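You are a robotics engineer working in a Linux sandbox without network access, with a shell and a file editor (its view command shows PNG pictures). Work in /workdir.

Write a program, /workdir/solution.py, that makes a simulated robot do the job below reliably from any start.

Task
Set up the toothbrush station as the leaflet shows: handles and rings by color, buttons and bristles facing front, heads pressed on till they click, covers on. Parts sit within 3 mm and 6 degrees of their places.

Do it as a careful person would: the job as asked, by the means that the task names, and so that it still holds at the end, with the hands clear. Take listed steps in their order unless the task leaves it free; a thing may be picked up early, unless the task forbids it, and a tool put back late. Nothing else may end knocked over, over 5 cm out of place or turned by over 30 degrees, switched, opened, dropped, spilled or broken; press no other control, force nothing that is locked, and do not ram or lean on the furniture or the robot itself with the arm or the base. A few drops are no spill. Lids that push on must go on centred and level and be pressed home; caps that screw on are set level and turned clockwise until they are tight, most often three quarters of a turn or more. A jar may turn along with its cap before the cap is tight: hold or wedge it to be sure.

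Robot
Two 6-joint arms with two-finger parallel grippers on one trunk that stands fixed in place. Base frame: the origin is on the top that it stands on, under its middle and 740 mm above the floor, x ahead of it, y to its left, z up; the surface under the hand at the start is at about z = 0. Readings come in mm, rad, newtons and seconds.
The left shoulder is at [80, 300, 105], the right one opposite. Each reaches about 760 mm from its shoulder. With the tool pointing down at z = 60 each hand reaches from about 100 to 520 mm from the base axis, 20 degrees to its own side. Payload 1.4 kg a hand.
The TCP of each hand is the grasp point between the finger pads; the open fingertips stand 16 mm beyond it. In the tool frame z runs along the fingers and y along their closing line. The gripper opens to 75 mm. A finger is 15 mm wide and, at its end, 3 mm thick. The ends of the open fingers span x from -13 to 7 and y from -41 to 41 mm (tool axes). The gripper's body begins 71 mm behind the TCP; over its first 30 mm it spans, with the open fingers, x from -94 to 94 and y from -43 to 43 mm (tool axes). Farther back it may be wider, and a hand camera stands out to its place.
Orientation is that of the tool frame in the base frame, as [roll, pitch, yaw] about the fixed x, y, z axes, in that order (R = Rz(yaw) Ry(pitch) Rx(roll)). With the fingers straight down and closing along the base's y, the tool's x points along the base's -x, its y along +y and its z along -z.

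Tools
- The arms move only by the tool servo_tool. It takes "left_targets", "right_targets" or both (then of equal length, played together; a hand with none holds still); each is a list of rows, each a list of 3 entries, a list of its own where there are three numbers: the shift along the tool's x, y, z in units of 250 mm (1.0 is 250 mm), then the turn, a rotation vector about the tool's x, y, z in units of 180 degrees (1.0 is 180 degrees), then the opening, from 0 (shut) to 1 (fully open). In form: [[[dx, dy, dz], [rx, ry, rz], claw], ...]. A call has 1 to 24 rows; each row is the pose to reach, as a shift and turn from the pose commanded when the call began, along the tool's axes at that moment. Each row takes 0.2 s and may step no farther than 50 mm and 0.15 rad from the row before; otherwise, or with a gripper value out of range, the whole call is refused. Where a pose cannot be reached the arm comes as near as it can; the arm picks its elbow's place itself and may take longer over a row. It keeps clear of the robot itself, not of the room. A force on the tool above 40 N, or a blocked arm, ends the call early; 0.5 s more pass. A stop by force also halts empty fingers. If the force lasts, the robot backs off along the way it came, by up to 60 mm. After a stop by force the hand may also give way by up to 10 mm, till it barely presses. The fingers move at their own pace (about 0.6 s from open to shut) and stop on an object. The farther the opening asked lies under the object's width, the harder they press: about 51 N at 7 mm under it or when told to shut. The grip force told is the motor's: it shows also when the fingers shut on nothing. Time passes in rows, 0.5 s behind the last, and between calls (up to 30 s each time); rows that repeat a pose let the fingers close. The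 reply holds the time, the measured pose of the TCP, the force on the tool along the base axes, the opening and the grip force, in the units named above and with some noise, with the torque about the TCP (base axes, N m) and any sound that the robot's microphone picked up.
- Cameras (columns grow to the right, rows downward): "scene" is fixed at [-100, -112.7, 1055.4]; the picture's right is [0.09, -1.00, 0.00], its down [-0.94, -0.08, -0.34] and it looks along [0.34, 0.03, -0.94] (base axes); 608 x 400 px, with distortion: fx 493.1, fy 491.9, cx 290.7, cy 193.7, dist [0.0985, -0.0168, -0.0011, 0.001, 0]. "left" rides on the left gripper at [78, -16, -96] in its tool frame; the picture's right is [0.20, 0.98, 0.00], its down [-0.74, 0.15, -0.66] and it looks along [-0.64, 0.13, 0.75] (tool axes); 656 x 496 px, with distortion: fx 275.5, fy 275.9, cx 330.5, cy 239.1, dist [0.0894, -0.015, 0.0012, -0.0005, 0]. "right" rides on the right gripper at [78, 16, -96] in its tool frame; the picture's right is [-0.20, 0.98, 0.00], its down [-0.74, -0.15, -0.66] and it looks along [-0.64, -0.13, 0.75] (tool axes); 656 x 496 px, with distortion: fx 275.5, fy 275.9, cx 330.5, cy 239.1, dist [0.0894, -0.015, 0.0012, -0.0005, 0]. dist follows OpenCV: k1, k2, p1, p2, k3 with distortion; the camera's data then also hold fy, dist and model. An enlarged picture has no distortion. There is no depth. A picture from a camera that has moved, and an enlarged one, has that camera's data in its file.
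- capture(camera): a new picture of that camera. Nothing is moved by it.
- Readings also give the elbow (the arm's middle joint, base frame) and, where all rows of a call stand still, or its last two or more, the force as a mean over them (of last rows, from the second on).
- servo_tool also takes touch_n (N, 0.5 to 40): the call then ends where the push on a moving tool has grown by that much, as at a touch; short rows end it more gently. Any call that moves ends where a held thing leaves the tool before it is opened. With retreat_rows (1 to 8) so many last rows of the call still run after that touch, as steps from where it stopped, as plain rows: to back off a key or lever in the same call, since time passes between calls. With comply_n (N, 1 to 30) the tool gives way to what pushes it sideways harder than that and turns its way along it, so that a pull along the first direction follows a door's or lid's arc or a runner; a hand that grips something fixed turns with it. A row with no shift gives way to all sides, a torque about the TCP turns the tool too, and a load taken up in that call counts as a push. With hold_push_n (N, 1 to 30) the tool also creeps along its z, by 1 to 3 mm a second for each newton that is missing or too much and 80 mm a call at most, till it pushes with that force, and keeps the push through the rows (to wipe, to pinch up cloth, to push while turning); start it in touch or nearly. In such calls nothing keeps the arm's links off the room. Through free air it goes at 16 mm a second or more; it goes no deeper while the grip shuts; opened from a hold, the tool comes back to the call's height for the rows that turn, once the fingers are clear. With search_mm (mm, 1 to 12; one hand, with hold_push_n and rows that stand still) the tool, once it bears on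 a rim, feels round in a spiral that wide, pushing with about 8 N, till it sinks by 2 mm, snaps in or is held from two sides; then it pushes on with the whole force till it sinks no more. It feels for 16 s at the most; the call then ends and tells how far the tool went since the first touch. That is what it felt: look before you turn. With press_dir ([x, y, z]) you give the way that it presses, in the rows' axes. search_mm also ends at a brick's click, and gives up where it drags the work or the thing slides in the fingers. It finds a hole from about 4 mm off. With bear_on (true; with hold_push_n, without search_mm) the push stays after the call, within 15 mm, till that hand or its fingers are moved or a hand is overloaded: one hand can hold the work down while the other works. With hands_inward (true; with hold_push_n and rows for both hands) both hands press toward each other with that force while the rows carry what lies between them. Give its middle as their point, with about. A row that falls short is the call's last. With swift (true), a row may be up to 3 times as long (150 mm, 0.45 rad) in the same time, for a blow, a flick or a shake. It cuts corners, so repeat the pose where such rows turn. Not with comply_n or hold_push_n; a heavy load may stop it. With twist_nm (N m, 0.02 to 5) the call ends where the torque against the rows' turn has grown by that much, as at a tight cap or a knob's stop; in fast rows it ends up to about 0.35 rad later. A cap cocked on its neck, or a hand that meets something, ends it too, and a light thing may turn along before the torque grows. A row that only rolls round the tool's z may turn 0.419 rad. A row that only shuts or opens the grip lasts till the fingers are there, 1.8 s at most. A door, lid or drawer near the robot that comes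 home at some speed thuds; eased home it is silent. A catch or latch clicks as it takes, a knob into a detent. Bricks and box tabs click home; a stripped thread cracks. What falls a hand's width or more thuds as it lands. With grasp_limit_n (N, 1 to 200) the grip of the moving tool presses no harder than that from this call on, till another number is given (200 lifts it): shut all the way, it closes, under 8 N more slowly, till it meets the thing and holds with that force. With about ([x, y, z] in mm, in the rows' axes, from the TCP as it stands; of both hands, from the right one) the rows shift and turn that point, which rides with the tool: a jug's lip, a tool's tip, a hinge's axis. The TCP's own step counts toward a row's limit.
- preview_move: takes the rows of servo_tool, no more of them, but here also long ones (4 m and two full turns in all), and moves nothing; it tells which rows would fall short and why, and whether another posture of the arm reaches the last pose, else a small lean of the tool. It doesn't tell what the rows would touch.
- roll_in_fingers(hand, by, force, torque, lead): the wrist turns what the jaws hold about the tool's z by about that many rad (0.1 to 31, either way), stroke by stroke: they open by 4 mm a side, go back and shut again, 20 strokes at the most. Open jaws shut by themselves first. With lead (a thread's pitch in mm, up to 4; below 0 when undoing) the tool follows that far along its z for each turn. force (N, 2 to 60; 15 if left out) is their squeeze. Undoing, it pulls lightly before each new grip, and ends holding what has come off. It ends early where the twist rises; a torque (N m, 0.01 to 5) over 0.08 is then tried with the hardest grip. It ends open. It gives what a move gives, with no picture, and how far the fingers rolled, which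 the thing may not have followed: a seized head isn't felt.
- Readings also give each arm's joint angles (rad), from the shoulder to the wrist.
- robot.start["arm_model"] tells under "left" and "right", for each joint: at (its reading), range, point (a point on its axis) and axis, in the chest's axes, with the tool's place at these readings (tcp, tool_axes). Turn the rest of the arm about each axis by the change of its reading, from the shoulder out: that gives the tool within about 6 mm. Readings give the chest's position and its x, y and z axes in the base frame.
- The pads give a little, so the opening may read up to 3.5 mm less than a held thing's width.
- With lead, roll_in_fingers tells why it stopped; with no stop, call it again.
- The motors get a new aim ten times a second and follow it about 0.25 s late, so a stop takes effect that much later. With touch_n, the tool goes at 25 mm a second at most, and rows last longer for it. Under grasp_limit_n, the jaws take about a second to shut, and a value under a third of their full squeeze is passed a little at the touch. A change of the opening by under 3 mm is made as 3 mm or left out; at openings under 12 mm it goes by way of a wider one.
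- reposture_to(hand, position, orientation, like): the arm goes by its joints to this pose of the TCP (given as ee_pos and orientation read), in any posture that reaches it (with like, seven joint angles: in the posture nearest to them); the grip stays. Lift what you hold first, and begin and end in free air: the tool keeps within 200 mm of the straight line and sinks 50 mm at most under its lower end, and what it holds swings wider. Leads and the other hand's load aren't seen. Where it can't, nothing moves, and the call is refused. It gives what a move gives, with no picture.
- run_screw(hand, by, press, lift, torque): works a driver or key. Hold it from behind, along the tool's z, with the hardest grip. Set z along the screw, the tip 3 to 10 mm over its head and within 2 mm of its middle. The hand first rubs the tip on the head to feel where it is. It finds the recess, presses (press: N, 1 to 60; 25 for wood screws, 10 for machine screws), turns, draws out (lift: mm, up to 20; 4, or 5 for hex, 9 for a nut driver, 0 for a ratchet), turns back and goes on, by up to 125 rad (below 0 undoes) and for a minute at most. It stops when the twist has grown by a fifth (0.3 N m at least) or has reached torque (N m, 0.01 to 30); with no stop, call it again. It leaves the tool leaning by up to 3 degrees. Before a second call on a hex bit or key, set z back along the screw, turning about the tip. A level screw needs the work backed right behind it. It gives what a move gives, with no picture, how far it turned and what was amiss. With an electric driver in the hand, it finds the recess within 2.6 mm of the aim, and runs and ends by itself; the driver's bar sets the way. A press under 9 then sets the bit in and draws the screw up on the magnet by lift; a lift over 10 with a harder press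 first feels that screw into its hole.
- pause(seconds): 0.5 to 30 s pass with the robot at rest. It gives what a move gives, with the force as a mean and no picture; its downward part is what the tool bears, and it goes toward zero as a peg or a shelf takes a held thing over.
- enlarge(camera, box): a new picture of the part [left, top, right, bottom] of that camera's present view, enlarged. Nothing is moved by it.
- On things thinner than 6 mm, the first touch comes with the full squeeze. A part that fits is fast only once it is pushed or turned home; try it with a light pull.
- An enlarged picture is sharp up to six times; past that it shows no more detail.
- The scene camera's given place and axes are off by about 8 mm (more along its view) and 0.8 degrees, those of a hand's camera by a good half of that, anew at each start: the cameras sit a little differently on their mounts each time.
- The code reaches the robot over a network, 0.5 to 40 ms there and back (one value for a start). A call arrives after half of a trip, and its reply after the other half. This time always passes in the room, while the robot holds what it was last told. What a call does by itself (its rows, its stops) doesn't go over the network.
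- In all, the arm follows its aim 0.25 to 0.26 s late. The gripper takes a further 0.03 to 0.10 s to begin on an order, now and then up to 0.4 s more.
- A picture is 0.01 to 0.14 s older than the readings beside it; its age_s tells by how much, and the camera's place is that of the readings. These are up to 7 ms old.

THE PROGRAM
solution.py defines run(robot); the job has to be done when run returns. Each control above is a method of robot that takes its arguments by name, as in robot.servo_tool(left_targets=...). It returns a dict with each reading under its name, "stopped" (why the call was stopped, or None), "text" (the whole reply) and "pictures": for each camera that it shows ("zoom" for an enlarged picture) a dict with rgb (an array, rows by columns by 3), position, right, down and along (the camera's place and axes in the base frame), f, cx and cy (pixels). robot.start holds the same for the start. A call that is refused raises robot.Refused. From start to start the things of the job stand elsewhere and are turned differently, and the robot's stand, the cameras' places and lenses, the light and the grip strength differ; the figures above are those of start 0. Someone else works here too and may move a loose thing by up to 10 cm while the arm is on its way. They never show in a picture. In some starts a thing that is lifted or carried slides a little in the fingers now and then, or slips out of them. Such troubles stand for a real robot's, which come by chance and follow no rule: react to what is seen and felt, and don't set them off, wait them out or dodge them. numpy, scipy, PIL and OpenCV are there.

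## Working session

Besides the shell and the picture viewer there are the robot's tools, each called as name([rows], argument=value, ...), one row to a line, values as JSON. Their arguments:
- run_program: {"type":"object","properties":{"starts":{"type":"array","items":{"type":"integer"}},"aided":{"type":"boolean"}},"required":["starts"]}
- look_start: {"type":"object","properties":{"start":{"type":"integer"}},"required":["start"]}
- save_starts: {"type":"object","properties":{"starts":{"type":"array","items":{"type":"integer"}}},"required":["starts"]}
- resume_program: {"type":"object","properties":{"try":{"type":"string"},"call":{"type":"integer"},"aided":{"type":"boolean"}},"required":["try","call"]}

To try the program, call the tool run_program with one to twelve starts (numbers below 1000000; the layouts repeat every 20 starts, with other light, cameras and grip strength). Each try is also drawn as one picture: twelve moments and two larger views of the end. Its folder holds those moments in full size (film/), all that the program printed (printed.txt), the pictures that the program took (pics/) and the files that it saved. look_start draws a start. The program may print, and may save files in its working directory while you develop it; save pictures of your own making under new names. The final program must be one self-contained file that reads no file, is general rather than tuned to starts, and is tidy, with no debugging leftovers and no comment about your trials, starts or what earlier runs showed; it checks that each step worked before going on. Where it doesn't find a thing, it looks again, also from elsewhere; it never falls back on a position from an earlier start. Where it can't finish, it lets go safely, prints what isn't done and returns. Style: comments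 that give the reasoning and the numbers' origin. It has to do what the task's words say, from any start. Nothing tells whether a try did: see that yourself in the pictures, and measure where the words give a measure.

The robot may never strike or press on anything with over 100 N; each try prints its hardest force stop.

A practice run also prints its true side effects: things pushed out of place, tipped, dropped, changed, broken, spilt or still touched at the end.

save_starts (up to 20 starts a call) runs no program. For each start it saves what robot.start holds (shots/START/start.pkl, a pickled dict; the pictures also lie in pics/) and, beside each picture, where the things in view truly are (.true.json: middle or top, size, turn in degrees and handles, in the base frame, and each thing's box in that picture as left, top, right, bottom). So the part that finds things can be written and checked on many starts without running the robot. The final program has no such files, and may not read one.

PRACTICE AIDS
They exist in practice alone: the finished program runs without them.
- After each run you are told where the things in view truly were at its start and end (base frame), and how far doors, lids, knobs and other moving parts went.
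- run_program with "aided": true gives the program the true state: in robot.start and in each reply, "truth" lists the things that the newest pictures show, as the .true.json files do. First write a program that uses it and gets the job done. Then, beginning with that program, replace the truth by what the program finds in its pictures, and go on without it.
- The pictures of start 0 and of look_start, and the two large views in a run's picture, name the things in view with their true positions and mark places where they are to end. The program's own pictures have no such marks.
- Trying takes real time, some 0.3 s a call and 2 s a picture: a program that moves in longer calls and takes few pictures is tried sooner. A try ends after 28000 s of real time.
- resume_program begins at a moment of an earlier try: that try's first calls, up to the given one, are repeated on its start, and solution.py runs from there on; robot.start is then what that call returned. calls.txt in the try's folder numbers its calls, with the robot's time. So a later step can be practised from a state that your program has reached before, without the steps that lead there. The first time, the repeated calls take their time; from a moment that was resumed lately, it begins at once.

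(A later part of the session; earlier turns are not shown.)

```bash
cd /workdir && ls && wc -l src/*.py dev/*.py && cat solution.py
```

```text
dev
pics
runs
shots
solution.py
src
start0
v
   142 src/a_geom.py
   321 src/b_vision.py
    50 src/c_shapes.py
   180 src/c_tparts.py
   251 src/d_arm.py
   142 src/e_space.py
    77 src/f_calibrate.py
   160 src/g_bench.py
   114 src/g_find.py
   140 src/h_station.py
   384 src/i_moves.py
    44 src/j_job.py
    70 dev/cal1.py
    27 dev/cal2.py
     5 dev/dry.py
    43 dev/env.py
    90 dev/exp_parts.py
    61 dev/harness.py
    33 dev/kin.py
    56 dev/lib0.py
    18 dev/lib1.py
    17 dev/mont.py
    24 dev/plot.py
     9 dev/res.py
    15 dev/selfc.py
    46 dev/shape.py
    10 dev/show.py
    30 dev/t.py
    19 dev/t2.py
    31 dev/vis0.py
  2609 total
exec(open('/workdir/dev/env.py').read())
@guarded
def run(robot):
    bench=restore(robot,'/workdir/runs/021_start0/setup.ckpt'); L,R=bench.arms
    P={'insert':([236,-435,12],(45,100,20)),'tumbler':([318,-518,40],(35,35,48)),'paste':([345,-385,47],(30,30,55)),'floss':([332,-450,21],(28,28,26))}
    for pt,d,az,tilt in (([290,-440,30],170,-30,18),([300,-440,30],110,0,30),([280,-440,30],120,-80,25),([260,-435,10],130,-30,-8),([330,-450,30],90,-20,5)):
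        log(bench.view(R,np.array(pt,float),d,az,tilt),R.tool[:3,3],attitude_of(R.tool)); R.look()
        for k,(c,h) in P.items(): log(k,R.look(cube(np.array(c,float),np.array(h))).n)
    for pt,d,az,tilt in (([215,10,10],120,-90,10),([260,10,10],100,-50,25)):
        bench.view(L,np.array(pt,float),d,az,tilt); L.look()
        for x in (-70,70): log('fence',L.look(carry(bench.station.pose,cube(np.array([x,-25,12]),np.array([35,45,12])))).n)
```

```bash
cd /workdir && cat src/a_geom.py src/b_vision.py
```

```text
import collections
import copy
import itertools

import cv2
import numpy as np
from scipy.optimize import least_squares
from scipy.spatial import ConvexHull
from scipy.spatial.transform import Rotation

# ----------------------------------------------------------------------------------------------
# Geometry. Poses are 4 x 4 matrices, lengths are mm, and angles with a name of their own
# (azimuth, tilt, yaw) are degrees.
# ----------------------------------------------------------------------------------------------
UP = np.array([0.0, 0.0, 1.0])


def rot(vector):
    """The rotation matrix of a rotation vector."""
    return cv2.Rodrigues(np.asarray(vector, float))[0]


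def rotvec(matrix):
    return Rotation.from_matrix(matrix).as_rotvec()


def pose(point=(0, 0, 0), matrix=np.eye(3)):
    T = np.eye(4)
    T[:3, :3], T[:3, 3] = matrix, point
    return T


def upright(point, yaw=0.0):
    return pose(point, rot(UP * np.radians(yaw)))


def inverse(T):
    return pose(-T[:3, :3].T @ T[:3, 3], T[:3, :3].T)


def carry(T, points):
    return np.asarray(points, float) @ T[:3, :3].T + T[:3, 3]


def shifted(T, by):
    return pose(T[:3, 3] + by, T[:3, :3])


def blend(A, B, share):
    turn = rotvec(A[:3, :3].T @ B[:3, :3])
    return pose(A[:3, 3] + share * (B[:3, 3] - A[:3, 3]), A[:3, :3] @ rot(share * turn))


def gap(A, B):
    """Distance (mm) and angle (rad) between two poses."""
    return np.linalg.norm(B[:3, 3] - A[:3, 3]), np.linalg.norm(rotvec(A[:3, :3].T @ B[:3, :3]))


def yaw_of(T):
    return np.degrees(np.arctan2(T[1, 0], T[0, 0]))


def lean_of(T):
    return np.degrees(np.arccos(np.clip(T[2, 2], -1, 1)))


def wrap(angle, period=360.0):
    return (angle + period / 2) % period - period / 2


def unit(v):
    return v / (np.linalg.norm(v, axis=-1, keepdims=True) + 1e-12)


def heading(azimuth):
    return np.array([np.cos(np.radians(azimuth)), np.sin(np.radians(azimuth)), 0.0])


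def hand_pose(point, azimuth, tilt):
    """Fingers tilted from straight down toward azimuth, closing line level, camera behind."""
    return pose(point, rot(UP * np.radians(azimuth)) @ rot([0, -np.radians(tilt), 0]) @ np.diag([-1.0, 1, -1]))


def attitude_of(T):
    """The azimuth and tilt of a hand_pose."""
    azimuth = np.degrees(np.arctan2(-T[0, 1], T[1, 1]))
    return azimuth, np.degrees(np.arctan2(T[:3, 2] @ heading(azimuth), -T[2, 2]))


class Chain:
    """An arm's six moving joints, from robot.start["arm_model"]."""
    MOVING = [0, 1, 3, 4, 5, 6]

    def __init__(self, model, chest):
        self.home = np.array(model["at"])[self.MOVING]
        self.limits = np.array(model["range"])[self.MOVING]
        self.points = np.array(model["point"])[self.MOVING] + chest
        self.axes = unit(np.array(model["axis"], float)[self.MOVING])
        self.tool = pose(np.array(model["tcp"]) + chest,
                         Rotation.from_matrix(np.array(model["tool_axes"]).T).as_matrix())
        self.base = self.points[0] * [1, 1, 0]

    def links(self, q):
        """The tool's pose, and a point and the axis of each joint."""
        R, t = np.eye(3), np.zeros(3)
        points, axes = np.empty((6, 3)), np.empty((6, 3))
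        for j in range(6):
            points[j], axes[j] = R @ self.points[j] + t, R @ self.axes[j]
            turn = rot(axes[j] * (q[j] - self.home[j]))
            R, t = turn @ R, turn @ (t - points[j]) + points[j]
        return pose(t, R) @ self.tool, points, axes

    def forward(self, q):
        return self.links(q)[0]

    def guess(self, T):
        """Joint angles near those of T: the shoulder faces it and the wrist rolls to its azimuth."""
        facing = np.arctan2(T[1, 3] - self.base[1], T[0, 3] - self.base[0])
        roll = np.radians(wrap(attitude_of(T)[0] - np.degrees(facing)))
        return self.home + [facing * self.axes[0, 2], 0, 0.3, -0.3, 0, roll * self.axes[5, 2]]

    def solve(self, T, q=None):
        """The joint angles for T and how far (rad) they stay inside their ranges, -1 if out of reach."""
        q = self.guess(T) if q is None else q.copy()
        for _ in range(25):
            now, points, axes = self.links(q)
            # 200 mm, about the hand's length, makes turns comparable with shifts.
            error = np.r_[T[:3, 3] - now[:3, 3], 200 * cv2.Rodrigues(T[:3, :3] @ now[:3, :3].T)[0].ravel()]
            if np.abs(error).max() < 0.02:
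                return q, min((q - self.limits[:, 0]).min(), (self.limits[:, 1] - q).min())
            J = np.hstack([np.cross(axes, now[:3, 3] - points), 200 * axes]).T
            step = np.linalg.solve(J.T @ J + 10 * np.eye(6), J.T @ error)
            q += step * min(1.0, 0.5 / np.abs(step).max())
        return q, -1.0


class Trouble(Exception):
    """A step can't go on as planned."""


class Lost(Trouble):
    """A part has to be looked for."""


# ----------------------------------------------------------------------------------------------
# Seeing. A thing is a set of convex pieces, and its pose is found by laying their outlines on
# the edges in pictures.
# ----------------------------------------------------------------------------------------------
# Hue (middle, half width; degrees) and the range of saturation of each paint.
# Thin printed lines blur into their white ground, so their ranges are wider.
PAINTS = {
    "blue": (220, 16, 0.48, 1.1), "pink": (348, 22, 0.18, 0.68), "green": (122, 36, 0.30, 1.1),
    "orange": (20, 12, 0.68, 1.1), "sky": (197, 22, 0.13, 0.62), "tuft": (200, 14, 0.42, 1.1),
    "teal": (177, 16, 0.42, 1.1), "purple": (275, 26, 0.33, 1.1), "yellow": (41, 10, 0.62, 1.1),
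    "red": (359, 12, 0.60, 1.1), "white": (0, 999, -1.0, 0.36),
    "blue print": (222, 28, 0.17, 1.1), "pink print": (345, 28, 0.11, 1.1),
    "green print": (122, 48, 0.14, 1.1), "orange print": (22, 15, 0.36, 1.1),
}


def ramp(x, width):
    return np.clip(x / width + 0.5, 0, 1)


def likeness(rgb, paint, fade=1.0):
    """How well colours (0 to 1, last axis r, g, b) match a paint, which may have faded, from 0 to 1."""
    if paint == "black":
        return ramp(0.25 - rgb.max(-1), 0.2)
    hsv = cv2.cvtColor(rgb.reshape(-1, 1, 3), cv2.COLOR_RGB2HSV).reshape(rgb.shape)
    hue, width, low, high = PAINTS[paint]
    return (ramp(width - np.abs(wrap(hsv[..., 0] - hue)), 8) * ramp(hsv[..., 1] - low * fade, 0.1)
            * ramp(high - hsv[..., 1], 0.1) * ramp(hsv[..., 2] - 0.06, 0.06))


class Piece:
    """A convex solid, or a flat patch seen from the side of its normal.

    The paint lies inside the outline, or outside it for a hole. Without paint it only hides."""

    def __init__(self, corners, paint=None, normal=None, hole=False):
        self.corners, self.paint, self.normal, self.hole = np.asarray(corners, float), paint, normal, hole
        self.planes = None
        if normal is None:
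            self.planes = np.unique(ConvexHull(self.corners).equations.round(4), axis=0)
        self.middle = (self.corners.min(0) + self.corners.max(0)) / 2
        self.radius = np.linalg.norm(self.corners - self.middle, axis=1).max()
        self.width = np.median(np.ptp(self.corners, axis=0))

    def hides(self, eye, points):
        """Which lines of sight from the eye to the points pass through the solid."""
        start = self.planes[:, :3] @ eye + self.planes[:, 3]
        slope = (points - eye) @ self.planes[:, :3].T
        cut = -start / np.where(np.abs(slope) < 1e-9, 1e-9, slope)
        enters = np.where(slope < 0, cut, 0).max(1)
        return enters < np.where(slope < 0, 1, cut).min(1, initial=1) - 0.002


def cube(middle, half):
    return middle + half * np.array(list(itertools.product((-1, 1), repeat=3)))


def circle(radius, height, at=(0, 0), count=48):
    angle = np.linspace(0, 2 * np.pi, count, endpoint=False)
    return np.c_[at[0] + radius * np.cos(angle), at[1] + radius * np.sin(angle), np.full(count, height)]


def lathe(*profile, at=(0, 0), count=48):
    """The corners of a round body with the given (height, diameter) pairs."""
    return np.vstack([circle(diameter / 2, height, at, count) for height, diameter in profile])


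def slab(size, heights, radius=0.0, at=(0, 0)):
    """The corners of a box with rounded upright edges."""
    rim = circle(radius + 1e-3, 0, count=16) @ rot(UP * 1e-3).T
    rim[:, :2] += np.sign(rim[:, :2]) * (np.array(size) / 2 - radius) + at
    return np.vstack([rim + UP * height for height in heights])


class Thing:
    def __init__(self, pieces, where):
        self.pieces, self.pose = pieces, where


class Picture:
    def __init__(self, shot, camera, hand=(), white=1.0):
        """camera is the camera's true pose, hand lists the things that ride in front of it, and
        white is the colour in which it shows white."""
        self.pose, self.hand = camera, list(hand)
        self.levels = [np.asarray(shot["rgb"], np.float32) / np.float32(255 * white)]
        self.size = np.array(self.levels[0].shape[1::-1])
        self.focal = np.array([shot["f"], shot.get("fy", shot["f"])])
        self.middle, self.lens = np.array([shot["cx"], shot["cy"]]), shot.get("dist")
        self.maps = {}

    @property
    def eye(self):
        return self.pose[:3, 3]

    def pixels(self, local):
        """Projects points given in the camera's frame."""
        x, y = np.moveaxis(local[..., :2] / np.maximum(local[..., 2:], 1.0), -1, 0)
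        if self.lens is not None:
            k1, k2, p1, p2 = self.lens[:4]
            r2 = np.minimum(x * x + y * y, 3.0)  # past the picture's corners the polynomial folds back
            gain = 1 + k1 * r2 + k2 * r2 * r2
            x, y = (x * gain + 2 * p1 * x * y + p2 * (r2 + 2 * x * x),
                    y * gain + p1 * (r2 + 2 * y * y) + 2 * p2 * x * y)
        return np.stack([x, y], -1) * self.focal + self.middle

    def project(self, points):
        return self.pixels(carry(inverse(self.pose), points))

    def shows(self, pixels, margin=2):
        return ((pixels > margin) & (pixels < self.size - 1 - margin)).all(-1)

    def sample(self, pixels, stride=1.0):
        """Colours at the pixels, smoothed to suit samples that lie stride pixels apart."""
        level = int(np.clip(np.log2(max(stride, 1.0)) + 0.3, 0, 4))
        while len(self.levels) <= level:
            self.levels.append(cv2.pyrDown(self.levels[-1]))
        flat = (pixels / 2 ** level).astype(np.float32).reshape(len(pixels), -1, 2)
        colours = cv2.remap(self.levels[level], flat, None, cv2.INTER_LINEAR, borderMode=cv2.BORDER_REPLICATE)
        return colours.reshape(pixels.shape[:-1] + (3,))

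    def painted(self, pixels, paint):
        """The likeness to a paint at the pixels; NaN outside the picture."""
        if paint not in self.maps:
            self.maps[paint] = likeness(cv2.GaussianBlur(self.levels[0], (0, 0), 0.8), paint)
        u = np.clip(np.rint(pixels), 0, self.size - 1).astype(int)
        return np.where(self.shows(pixels, 0), self.maps[paint][u[..., 1], u[..., 0]], np.nan)

    def spots(self, paint, diameter, heights, around, reach, hole=0.0):
        """Where an upright round thing of that paint and size may stand, as (score, place), best first.

        The paint has to fill the thing's outline and to be missing just outside it."""
        radius, pitch = diameter / 2, max(2.0, diameter / 14)
        steps = np.arange(-reach, reach + pitch, pitch)
        grid = np.stack(np.meshgrid(around[0] + steps, around[1] + steps, [0.0]), -1)[:, :, 0]
        away = unit((grid - self.eye) * [1, 1, 0])[..., None, :]
        levels = np.linspace(heights[0], heights[1], 7)[1:-1]
        inside = [[x * radius, y * radius, z] for x, y in ((-0.6, -0.8), (0, -1), (0.6, -0.8)) for z in levels]
        outside = [[side * (radius + 3), 0, z] for side in (-1, 1) for z in levels]
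        outside += [[0, -radius - 4, heights[0]], [0, radius + 4, heights[1]]] * 2
        if hole:
            inside = circle((diameter + hole) / 4, heights[1], count=12)
            outside += [[0, 0, heights[1]]] * (4 if heights[0] == heights[1] else 0)
        means = []
        for probe in map(np.array, (inside, outside)):
            points = grid[..., None, :] + probe[:, :1] * np.cross(away, UP) + probe[:, 1:2] * away + probe[:, 2:] * UP
            values = self.painted(self.project(points), paint)
            means.append(np.nansum(values, -1) / np.maximum(np.isfinite(values).sum(-1), 0.7 * len(probe)))
        score = cv2.GaussianBlur(means[0] * (1 - means[1]) ** 2, (0, 0), 0.8)
        width = int(diameter / pitch) | 1
        peaks = np.argwhere((score == cv2.dilate(score, np.ones((width, width)))) & (score > 0.2))
        found = []
        for i, j in sorted(peaks, key=lambda peak: -score[tuple(peak)]):
            if all(np.linalg.norm(grid[i, j] - place) > radius for _, place in found):
                found.append((score[i, j], grid[i, j]))
        return found

    def patches(self, paint, height, around, reach):
        """The patches of a paint, laid on a level plane: (middle, yaw of the long side, length, width),
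        the largest first."""
        steps = np.arange(-reach, reach, 1.5)
        grid = np.stack(np.meshgrid(around[0] + steps, around[1] + steps, [height]), -1)[:, :, 0]
        mask = (np.nan_to_num(self.painted(self.project(grid), paint)) > 0.5).astype(np.uint8)
        mask = cv2.morphologyEx(mask, cv2.MORPH_OPEN, np.ones((2, 2), np.uint8))
        outlines = cv2.findContours(mask, cv2.RETR_EXTERNAL, cv2.CHAIN_APPROX_SIMPLE)[0]
        for outline in sorted(outlines, key=cv2.contourArea, reverse=True):
            middle, size, angle = cv2.minAreaRect(outline)
            yield (np.r_[around[:2] + 1.5 * np.array(middle) - reach, 0], angle + 90 * (size[0] < size[1]),
                   1.5 * max(size), 1.5 * min(size))

    def hidden(self, points, things, but=None):
        covered = np.zeros(len(points), bool)
        for thing in list(things) + self.hand:
            back = inverse(thing.pose)
            eye, local = carry(back, self.eye), carry(back, points)
            solids = [piece for piece in thing.pieces if piece.planes is not None and (thing, piece) != but]
            if solids and len(points):
                middles = np.array([piece.middle for piece in solids]) - eye
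                misses = (middles ** 2).sum(1) - (unit(local - eye) @ middles.T).max(0) ** 2
                for piece, miss in zip(solids, misses):
                    if miss < piece.radius ** 2:
                        covered |= piece.hides(eye, local)
        return covered

    def outline(self, thing, piece, others=()):
        """Visible points on a piece's outline (base frame), and its outward normals in the picture."""
        to_camera = inverse(self.pose) @ thing.pose
        local = carry(to_camera, piece.corners)
        averted = piece.normal is not None and (to_camera[:3, :3] @ piece.normal) @ unit(local[0]) > -0.12
        if averted or local[:, 2].min() < 10:
            return np.zeros((0, 3)), np.zeros((0, 2))
        ring = local[cv2.convexHull((1000 * local[:, :2] / local[:, 2:]).astype(np.float32),
                                    returnPoints=False)[:, 0]]
        ring = np.vstack([ring, ring[:1]])
        # Samples are spread by the length that the outline has across the line of sight.
        run = np.r_[0, np.cumsum(np.linalg.norm(np.diff(unit(ring), axis=0), axis=1))]
        count = int(np.clip(run[-1] * self.focal[0] / 3, 16, 600))
        spots = (np.arange(count) + 0.5) / count * run[-1]
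        here, ahead = (np.stack([np.interp(spots + extra, run, ring[:, i]) for i in range(3)], 1)
                       for extra in (0, 1e-4))
        pixels = self.pixels(here)
        along = unit(self.pixels(ahead) - pixels)
        points = carry(self.pose, here)
        keep = self.shows(pixels, 3)
        keep &= np.arange(count) % (keep.sum() // 130 + 1) == 0
        keep[keep] = ~self.hidden(points[keep], [thing] + [t for t in others if t is not thing], (thing, piece))
        return points[keep], np.c_[along[:, 1], -along[:, 0]][keep] * (-1 if piece.hole else 1)

    def edges(self, points, normals, paint, reach):
        """Searches reach mm to both sides of the points for the edge of the paint.

        Returns the edges' pixels and a weight from 0 (none found) to 1."""
        pixels = self.project(points)
        scale = self.focal[0] / np.median(carry(inverse(self.pose), points)[:, 2])
        stride = max(0.6, reach * scale / 12)
        steps = np.arange(-17, 18) * stride
        line = pixels[:, None] + steps[:, None] * normals[:, None]
        side = max(stride, 1.2) * np.c_[normals[:, 1], -normals[:, 0]][:, None]
        colours = sum(self.sample(line + k * side, stride) for k in (-1, 0, 1)) / 3
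        # Square roots keep a step in the shade as telling as one in the light.
        roots = np.sqrt(colours)
        change = roots[:, 2:] - roots[:, :-2]
        tint = change - change.mean(-1, keepdims=True)
        contrast = np.linalg.norm(change + 1.5 * tint, axis=-1)[:, 3:-3]
        match = likeness(colours, paint)
        inner, outer = np.maximum(match[:, :-8], match[:, 1:-7]), match[:, 8:]
        # A glossy rim is pale and a shaded one has no colour left: paint 2 mm farther in, or darkness, counts too.
        deep = likeness(self.sample(line[:, 4:-4] - 2 * scale * normals[:, None], stride), paint, 0.3)
        dark = ramp(0.1 - colours[:, 1:-7].max(-1), 0.06)
        inner = np.maximum(inner, np.maximum(0.7 * deep, 0.4 * dark))
        score = contrast * inner * (1 - (0.3 if paint in ("white", "black") else 0.7) * outer)
        score *= self.shows(line[:, 4:-4], 1) * np.exp(-0.5 * (steps[4:-4] / max(reach * scale, 2.0)) ** 2)
        peak = (contrast[:, 1:-1] >= contrast[:, :-2]) & (contrast[:, 1:-1] > contrast[:, 2:])
        best = (score[:, 1:-1] * peak).argmax(1)
        rows = np.arange(len(points))
        a, b, c = (contrast[rows, best + i] for i in range(3))
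        offset = steps[5:-5][best] + stride * np.clip(0.5 * (c - a) / (2 * b - a - c + 1e-9), -0.5, 0.5)
        weight = np.clip((score[:, 1:-1] * peak)[rows, best] / (0.02 * min(stride, 1.5)) - 0.7, 0, 1)
        return pixels + offset[:, None] * normals, weight

    def support(self, thing, others=(), paints=None):
        """The share of the thing's visible outline that lies on a fitting edge, and its sample count."""
        found = []
        for piece in thing.pieces:
            if piece.paint and (paints is None or piece.paint in paints):
                points, normals = self.outline(thing, piece, others)
                if len(points):
                    pixels, weight = self.edges(points, normals, piece.paint, 1.0)
                    allowed = 1.0 + 0.3 * self.focal[0] / np.linalg.norm(points - self.eye, axis=1)
                    found += list(weight * (np.linalg.norm(pixels - self.project(points), axis=1) < allowed))
        return (float(np.mean(found)) if len(found) >= 10 else 0.0), len(found)


class Freedom:
    """Lets things or pictures move together in a fit, about a pivot, with these standard
    deviations along (mm) and round (degrees) the axes."""

    def __init__(self, members, shift, turn, pivot=None, axes=np.eye(3)):
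        self.members, self.axes = members if isinstance(members, list) else [members], axes
        self.spread = np.r_[np.ones(3) * shift, np.ones(3) * np.radians(turn)]
        self.pivot = np.array(self.members[0].pose[:3, 3] if pivot is None else pivot)
        self.moved = np.zeros(6)

    def move(self, step):
        pivot = self.pivot + self.axes @ step[:3]
        motion = pose(pivot, rot(self.axes @ step[3:])) @ pose(-self.pivot)
        for member in self.members:
            member.pose = motion @ member.pose
        self.pivot = pivot
        self.moved += step


def fit(sights, freedoms, reaches=(5, 3, 1.5, 0.8), others=()):
    """Moves the freedoms till the things of the (picture, thing) pairs lie on their edges.

    Each round searches a shorter reach (mm). Returns each freedom's remaining standard deviations."""
    things = list({id(t): t for t in [thing for _, thing in sights] + list(others)}.values())
    spread = np.concatenate([freedom.spread for freedom in freedoms])
    size = len(spread)
    information = np.diag(spread ** -2)
    for reach in reaches:
        rows, misses, weights, swells = [], [], [], []
        for picture, thing in sights:
            for piece in thing.pieces:
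                # A search that is wider than a piece would mistake it for its neighbours.
                usable = piece.paint and piece.width > 1.5 * reach
                points, normals = picture.outline(thing, piece, things) if usable else ((), ())
                if not len(points):
                    continue
                found, weight = picture.edges(points, normals, piece.paint, reach)
                pixels = picture.project(points)
                slope = np.stack([((picture.project(points + 0.01 * axis) - pixels) * normals).sum(1) / 0.01
                                  for axis in np.eye(3)], 1)
                scale = np.linalg.norm(slope, axis=1)
                slope /= scale[:, None]
                row = np.zeros((len(points), size))
                for i, freedom in enumerate(freedoms):
                    sign = sum((m is thing) - (m is picture) for m in freedom.members)
                    row[:, 6 * i:6 * i + 6] = sign * np.c_[slope @ freedom.axes,
                                                           np.cross(points - freedom.pivot, slope) @ freedom.axes]
                rows.append(row)
                misses.append(((found - pixels) * normals).sum(1) / scale)
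                # Neighbouring samples err alike, so each counts as if it were a pixel and 0.25 mm off.
                weights.append(weight / (0.25 + 1.0 / scale) ** 2)
                swells.append(np.full(len(points), len(swells)))
        if not rows:
            continue
        # Blur and facets make each outline a little fatter or thinner: one more unknown per piece.
        A = np.hstack([np.vstack(rows), np.eye(len(swells))[np.concatenate(swells)]])
        miss, weight = np.concatenate(misses), np.concatenate(weights)
        prior = np.r_[spread, np.full(len(swells), 0.06)] ** -2
        moved = np.r_[np.concatenate([freedom.moved for freedom in freedoms]), np.zeros(len(swells))]
        step = np.zeros(len(prior))
        for tolerance in reach * np.array([0.8, 0.5, 0.3, 0.2, 0.2]):
            trust = weight / (1 + ((miss - A @ step) / tolerance) ** 2) ** 2
            information = A.T @ (A * trust[:, None]) + np.diag(prior)
            step = np.linalg.solve(information, A.T @ (trust * miss) - prior * moved)
        for i, freedom in enumerate(freedoms):
            freedom.move(step[6 * i:6 * i + 6])
    return np.sqrt(np.diag(np.linalg.inv(information))[:size]).reshape(-1, 6) * np.repeat([1, 180 / np.pi], 3)
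```

```bash
cd /workdir && cat src/c_shapes.py src/c_tparts.py
```

```text
# ----------------------------------------------------------------------------------------------
# The things, as measured in enlarged pictures. Each has its origin under its middle, z up, and
# its front toward -y.
# ----------------------------------------------------------------------------------------------
COLOURS = ["blue", "pink", "green", "orange"]  # the leaflet's order, left to right from the front
BAR_TOP = 36.0
SOCKETS = {colour: np.array([(i - 1.5) * 64, 38.0, BAR_TOP]) for i, colour in enumerate(COLOURS)}
FRONT = np.array([0.0, -1.0, 0.0])
STATION = [Piece(circle(radius, BAR_TOP, SOCKETS[colour]), colour + " print", UP, hole)
           for colour in COLOURS for radius, hole in ((19.9, False), (14.5, True))]
STATION += [Piece(slab((260, 56), (0, BAR_TOP - 0.5), at=(0, 38))), Piece(slab((270, 140), (0, 12)))]
STATION += [Piece(slab(size, (12, 17), at=at)) for size, at in  # the fence round the insert's place
            (((184, 3.5), (0, 2.7)), ((184, 3.5), (0, -61.9)), ((3.5, 68), (-90.3, -29.6)), ((3.5, 68), (90.3, -29.6)))]


def finger_section(z, far, thick, side):
    return [[x, side * y, z] for x in (far, 7.0) for y in (0.0, thick)]


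# A finger in the tool's frame, shut: a slim tip whose outline is traced, and the wedge behind it.
FINGERS = {side: [Piece(finger_section(16, -5, 2.6, side) + finger_section(-10, -24, 7.0, side), "black"),
                  Piece(finger_section(-10, -24, 7.0, side) + finger_section(-66, -88, 28, side))]
           for side in (-1, 1)}


def fingers_at(tool, opening):
    return [Thing(FINGERS[side], tool @ pose([0, side * opening / 2, 0])) for side in (-1, 1)]


# The rest of the hand: the fingers' rail, the motor, and the camera on its stalk.
PALM = [Piece(slab((112, 104), (-112, -68), at=(-44, 0))), Piece(lathe((-200, 76), (-112, 76), at=(-44, 0), count=12)),
        Piece(slab((70, 50), (-135, -105), at=(40, 0)))]
CAMERAS = {side: Piece(slab((36, 36), (-18, 18)) @ rot([0, 0.7, 0]) + [94, y, -106])
           for side, y in (("left", -19), ("right", 19))}
FINGERTIP = np.array([7.0, 0.0, 16.0])  # the corner that is lowest when the hand leans forward
ROW_MIDDLE = np.array([0.0, 38.0, BAR_TOP])

# The brush tray, with its origin in the middle of the row of handles.
TRAY_FLOOR = 4.0
COLLARS = [np.array([x, 0.0, TRAY_FLOOR]) for x in (-90, -30, 30, 90)]
TRAY = [Piece(lathe((0, 35), (24, 35), at=collar, count=12)) for collar in COLLARS]
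TRAY += [Piece(slab(size, (0, 16), at=at)) for size, at in (((250, 5), (0, 35)), ((250, 5), (0, -211)),
                                                            ((5, 250), (-123, -88)), ((5, 250), (123, -88)))]


def zone(xs, ys, height, lean=0.0):
    """A block to keep out of, whose near face may lean away by lean mm for each mm of height."""
    return Thing([Piece([[x + lean * z, y, z] for x in xs for y in ys for z in (0, height)])], np.eye(4))


# ----------------------------------------------------------------------------------------------
# The parts: how each kind is recognised, gripped and fitted
# ----------------------------------------------------------------------------------------------
Grip = collections.namedtuple("Grip", "cost pose width")  # the hand's pose is given in the part's frame
Blob = collections.namedtuple("Blob", "diameter heights hole ahead", defaults=(0.0, 0.0))


def facing_front(corners):
    """Turns corners that were made along z so that they stand out of a part's front."""
    return corners[:, [0, 2, 1]] * [1, -1, 1]


class Part(Thing):
    period = 15  # the yaw after which it looks the same; round parts are tried in steps this wide
    blob = None  # the round patch of paint by which it is first picked out
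    tips = None  # how far the fingertips stay short of its axis, and above its foot
    widths = None  # its width between the fingers, for each direction from which they may come
    tilt = 30  # the hand's tilt that suits it best
    squeeze = 200  # N: no limit
    entries = None  # the heights over its seat at which it has to find its way onto or into something
    slack = 0.9  # mm that it may be off centre at the last entry
    pushes = (5,)  # N: the forces with which it is seated, one after the other
    snaps = False
    spare = 8.0  # mm by which the fingers open to let it go

    def __init__(self, name, paint, pieces, carrier, seat):
        """seat is its place in the frame of the thing that is to carry it."""
        super().__init__(pieces, None)
        self.name, self.paint, self.carrier, self.seat = name, paint, carrier, seat
        self.seated = False
        self.height = max(piece.corners[:, 2].max() for piece in pieces)
        self.least_width = min(self.widths.values())

    @property
    def place(self):
        return self.carrier.pose @ self.seat

    @property
    def round(self):
        return self.period < 90

    def alike(self, where):
        """The poses that can't be told from this one."""
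        return [where @ upright((0, 0, 0), yaw) for yaw in range(0, 360, self.period)]

    def grips(self, centre=(0, 0)):
        short, height = self.tips
        return [Grip(abs(tilt - self.tilt) / 30 + abs(turn) / 90,
                     hand_pose([*centre, height] - short * heading(90 + turn), 90 + turn, tilt) @ pose(-FINGERTIP), width)
                for turn, width in self.widths.items() for tilt in range(-10, 47, 4)]

    def view(self, height):
        """Points, in the frame of its place, round what has to be seen when its foot is so high."""
        return cube(height * UP, np.array([self.blob.diameter / 2 + 9] * 2 + [22]))

    def guesses(self, picture, around, reach):
        """For each patch of its paint in a picture, the poses that it may have there."""
        diameter, heights, hole, ahead = self.blob
        turns = sorted(range(30 - self.period // 2, self.period // 2 + 1, 30), key=abs)[:7] if not self.round else [0]
        for _, place in picture.spots(self.paint, diameter, np.add(heights, TRAY_FLOOR), around, reach, hole)[:12]:
            toward = np.degrees(np.arctan2(*(place - picture.eye)[1::-1])) - 90
            yield [upright(place + TRAY_FLOOR * UP, toward + turn) @ pose(-ahead * FRONT) for turn in turns]

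    def lift(self, grip):
        """The rise that takes the fingertips 10 mm over its top, and a held part over the collars."""
        return max(45.0, self.height + 10 - carry(grip.pose, FINGERTIP)[2])


class Handle(Part):
    period, blob, tips, entries = 360, Blob(25.9, (20, 112)), (-2, 63), (24,)
    widths = dict.fromkeys((0, -20, 20, -45, 45, -135, 135, 180), 25.9)

    def __init__(self, colour, station):
        pieces = [Piece(lathe((0, 23), (1.7, 25.9), (103, 25.9), (112.7, 21.3)), colour),
                  Piece(facing_front(lathe((12.2, 10.4), (13.8, 10.4), at=(0, 83), count=24)), "white"),  # button
                  Piece(lathe((112.7, 9.1), (121.8, 9.1), count=24), "white"),  # neck
                  Piece(lathe((121.8, 5.7), (138.3, 5.7), (140, 2), count=24), "white")]  # shaft
        super().__init__(colour + " handle", colour, pieces, station, pose(SOCKETS[colour] - 24 * UP))


class Ring(Part):
    """It passes the shaft's tip, then the neck, and rests on the handle's shoulder."""
    blob, tips, widths = Blob(21.5, (0, 8.9), 10.4), (3, 1.2), {0: 21.5}
    entries, slack = (27.3, 9.1), 0.7

    def __init__(self, handle):
        pieces = [Piece(lathe((0, 19.5), (1, 21.5), (8.15, 21.5), (8.9, 20)), handle.paint),
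                  Piece(circle(5.2, 8.9), handle.paint, UP, hole=True)]
        super().__init__(handle.paint + " ring", handle.paint, pieces, handle, pose(112.7 * UP))


class Head(Part):
    """The fingers take its flat plate, and their tips bear on its cone when it is pressed."""
    period, blob, tips, tilt = 360, Blob(10, (46, 64), ahead=6), (0, 25), 34
    widths, entries, pushes, snaps = {0: 11.4, 180: 11.4}, (18.2,), (8, 14, 19, 24, 29, 34), True

    def __init__(self, handle):
        plate = np.vstack([slab((11.4, 4.4), (45.2, 64.9), 1.4, (0, 0.5)), slab((8.5, 1.5), (43.8, 66.3), 0.1, (0, 0.5))])
        pieces = [Piece(lathe((0, 14.1), (18.3, 14.1), (31.2, 7.2), count=24), "white"),
                  Piece(lathe((31.2, 7.2), (43.8, 6.2), count=24), "white"), Piece(plate, "white")]
        # 6 rows of 3 tufts, blue and white in turn.
        pieces += [Piece(facing_front(lathe((1.7, 2.95), (10.8, 2.95), at=(3.22 * column, 62.9 - 3.25 * row), count=12)),
                         "tuft" if (row + column) % 2 else None)
                   for row in range(6) for column in (-1, 0, 1)]
        super().__init__("head of the %s brush" % handle.paint, "sky", pieces, handle, pose(121.8 * UP))


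class Cover(Part):
    period, blob, tips, tilt = 180, Blob(24, (0, 30)), (2, 10), 34
    widths, entries, pushes = {0: 20, 90: 23}, (26.5,), (6,)

    def __init__(self, head):
        body = np.vstack([slab((20, 23), (0, 27.5), 4.6), slab((18.5, 21.5), (29.25,), 3.9), slab((15, 18), (30,), 2.6)])
        super().__init__(head.name.replace("head", "cover"), "sky", [Piece(body, "sky")], head, pose([0, -3.5, 39.8]))


class Insert(Part):
    """Its sides can't be gripped so near the brushes: the fingers go into two pockets and take the
    wall between them, which their edges meet 2 mm before their faces would."""
    period, blob, tips, tilt = 360, Blob(58.7, (0, 16)), (2.7, 7), 34
    widths, entries, slack = {0: 25.3, 180: 25.3}, (5,), 0.7
    POCKETS = {"tumbler": (-56.0, 49.3), "toothpaste": (5.0, 29.6), "floss": (59.5, 39.7)}  # x, diameter

    def __init__(self, station):
        pieces = [Piece(slab((174.6, 58.7), (0, 16), 4.7), "teal")]
        pieces += [Piece(circle(diameter / 2, 16, (x, 0)), "teal", UP, hole=True) for x, diameter in self.POCKETS.values()]
        super().__init__("drip insert", "teal", pieces, station, pose([0, -29.6, 12]))

    def grips(self):
        return super().grips((-20.1, 0))

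    def view(self, height):
        return cube(np.array([0, 28, 16]), np.array([110, 60, 14]))

    def guesses(self, picture, around, reach):
        for place, axis, length, width in picture.patches(self.paint, TRAY_FLOOR + 12, around, reach + 90):
            if 150 < length < 210 and 45 < width < 90:
                yield [upright(place + TRAY_FLOOR * UP, axis + turn) for turn in (0, 180)]


class Sundry(Part):
    """What stands in the insert. These are hollow or soft, and get a light grip."""
    entries, squeeze, tilt, spare = (11.5,), 14, 34, 6.0

    def __init__(self, name, paint, pieces, insert):
        super().__init__(name, paint, pieces, insert, pose([Insert.POCKETS[name][0], 0, 4.5]))


class Tumbler(Sundry):
    blob, tips, widths = Blob(47, (0, 72)), (0, 42), {0: 47.8}

    def __init__(self, insert):
        super().__init__("tumbler", "purple", [Piece(lathe((0, 43.5), (1.3, 46), (71.4, 48), (72.1, 46.6)), "purple"),
                                               Piece(circle(20.6, 72.1), "purple", UP, hole=True)], insert)


class Paste(Sundry):
    """It stands on its cap, and flattens from there to its crimp."""
    period, blob, tips, widths = 180, Blob(27.3, (0, 20.7)), (0, 58), {0: 38.5}

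    def __init__(self, insert):
        def section(height):
            share = (height - 20.7) / 65.3
            return circle(0.5, height) * [26.9 + 12.1 * share, 26.9 - 21.2 * share, 1]

        pieces = [Piece(lathe((0, 25.3), (1, 27.3), (20.7, 27.3)), "red")]
        pieces += [Piece(np.vstack([section(low), section(high)]), paint)
                   for low, high, paint in ((20.7, 41.9, "white"), (41.9, 52.6, "red"), (52.6, 86, "white"))]
        super().__init__("toothpaste", "red", pieces, insert)


class Floss(Sundry):
    blob, tips, widths, tilt = Blob(37.1, (0, 25.2)), (4, 24), {0: 38}, 38

    def __init__(self, insert):
        lid = lathe((25.2, 37), (25.7, 38), (31.7, 38), (33.3, 36.6), (34, 33.3))
        super().__init__("floss", "yellow", [Piece(lathe((0, 35.6), (0.8, 37.1), (25.2, 37.1)), "yellow"),
                                             Piece(lid, "white")], insert)
```

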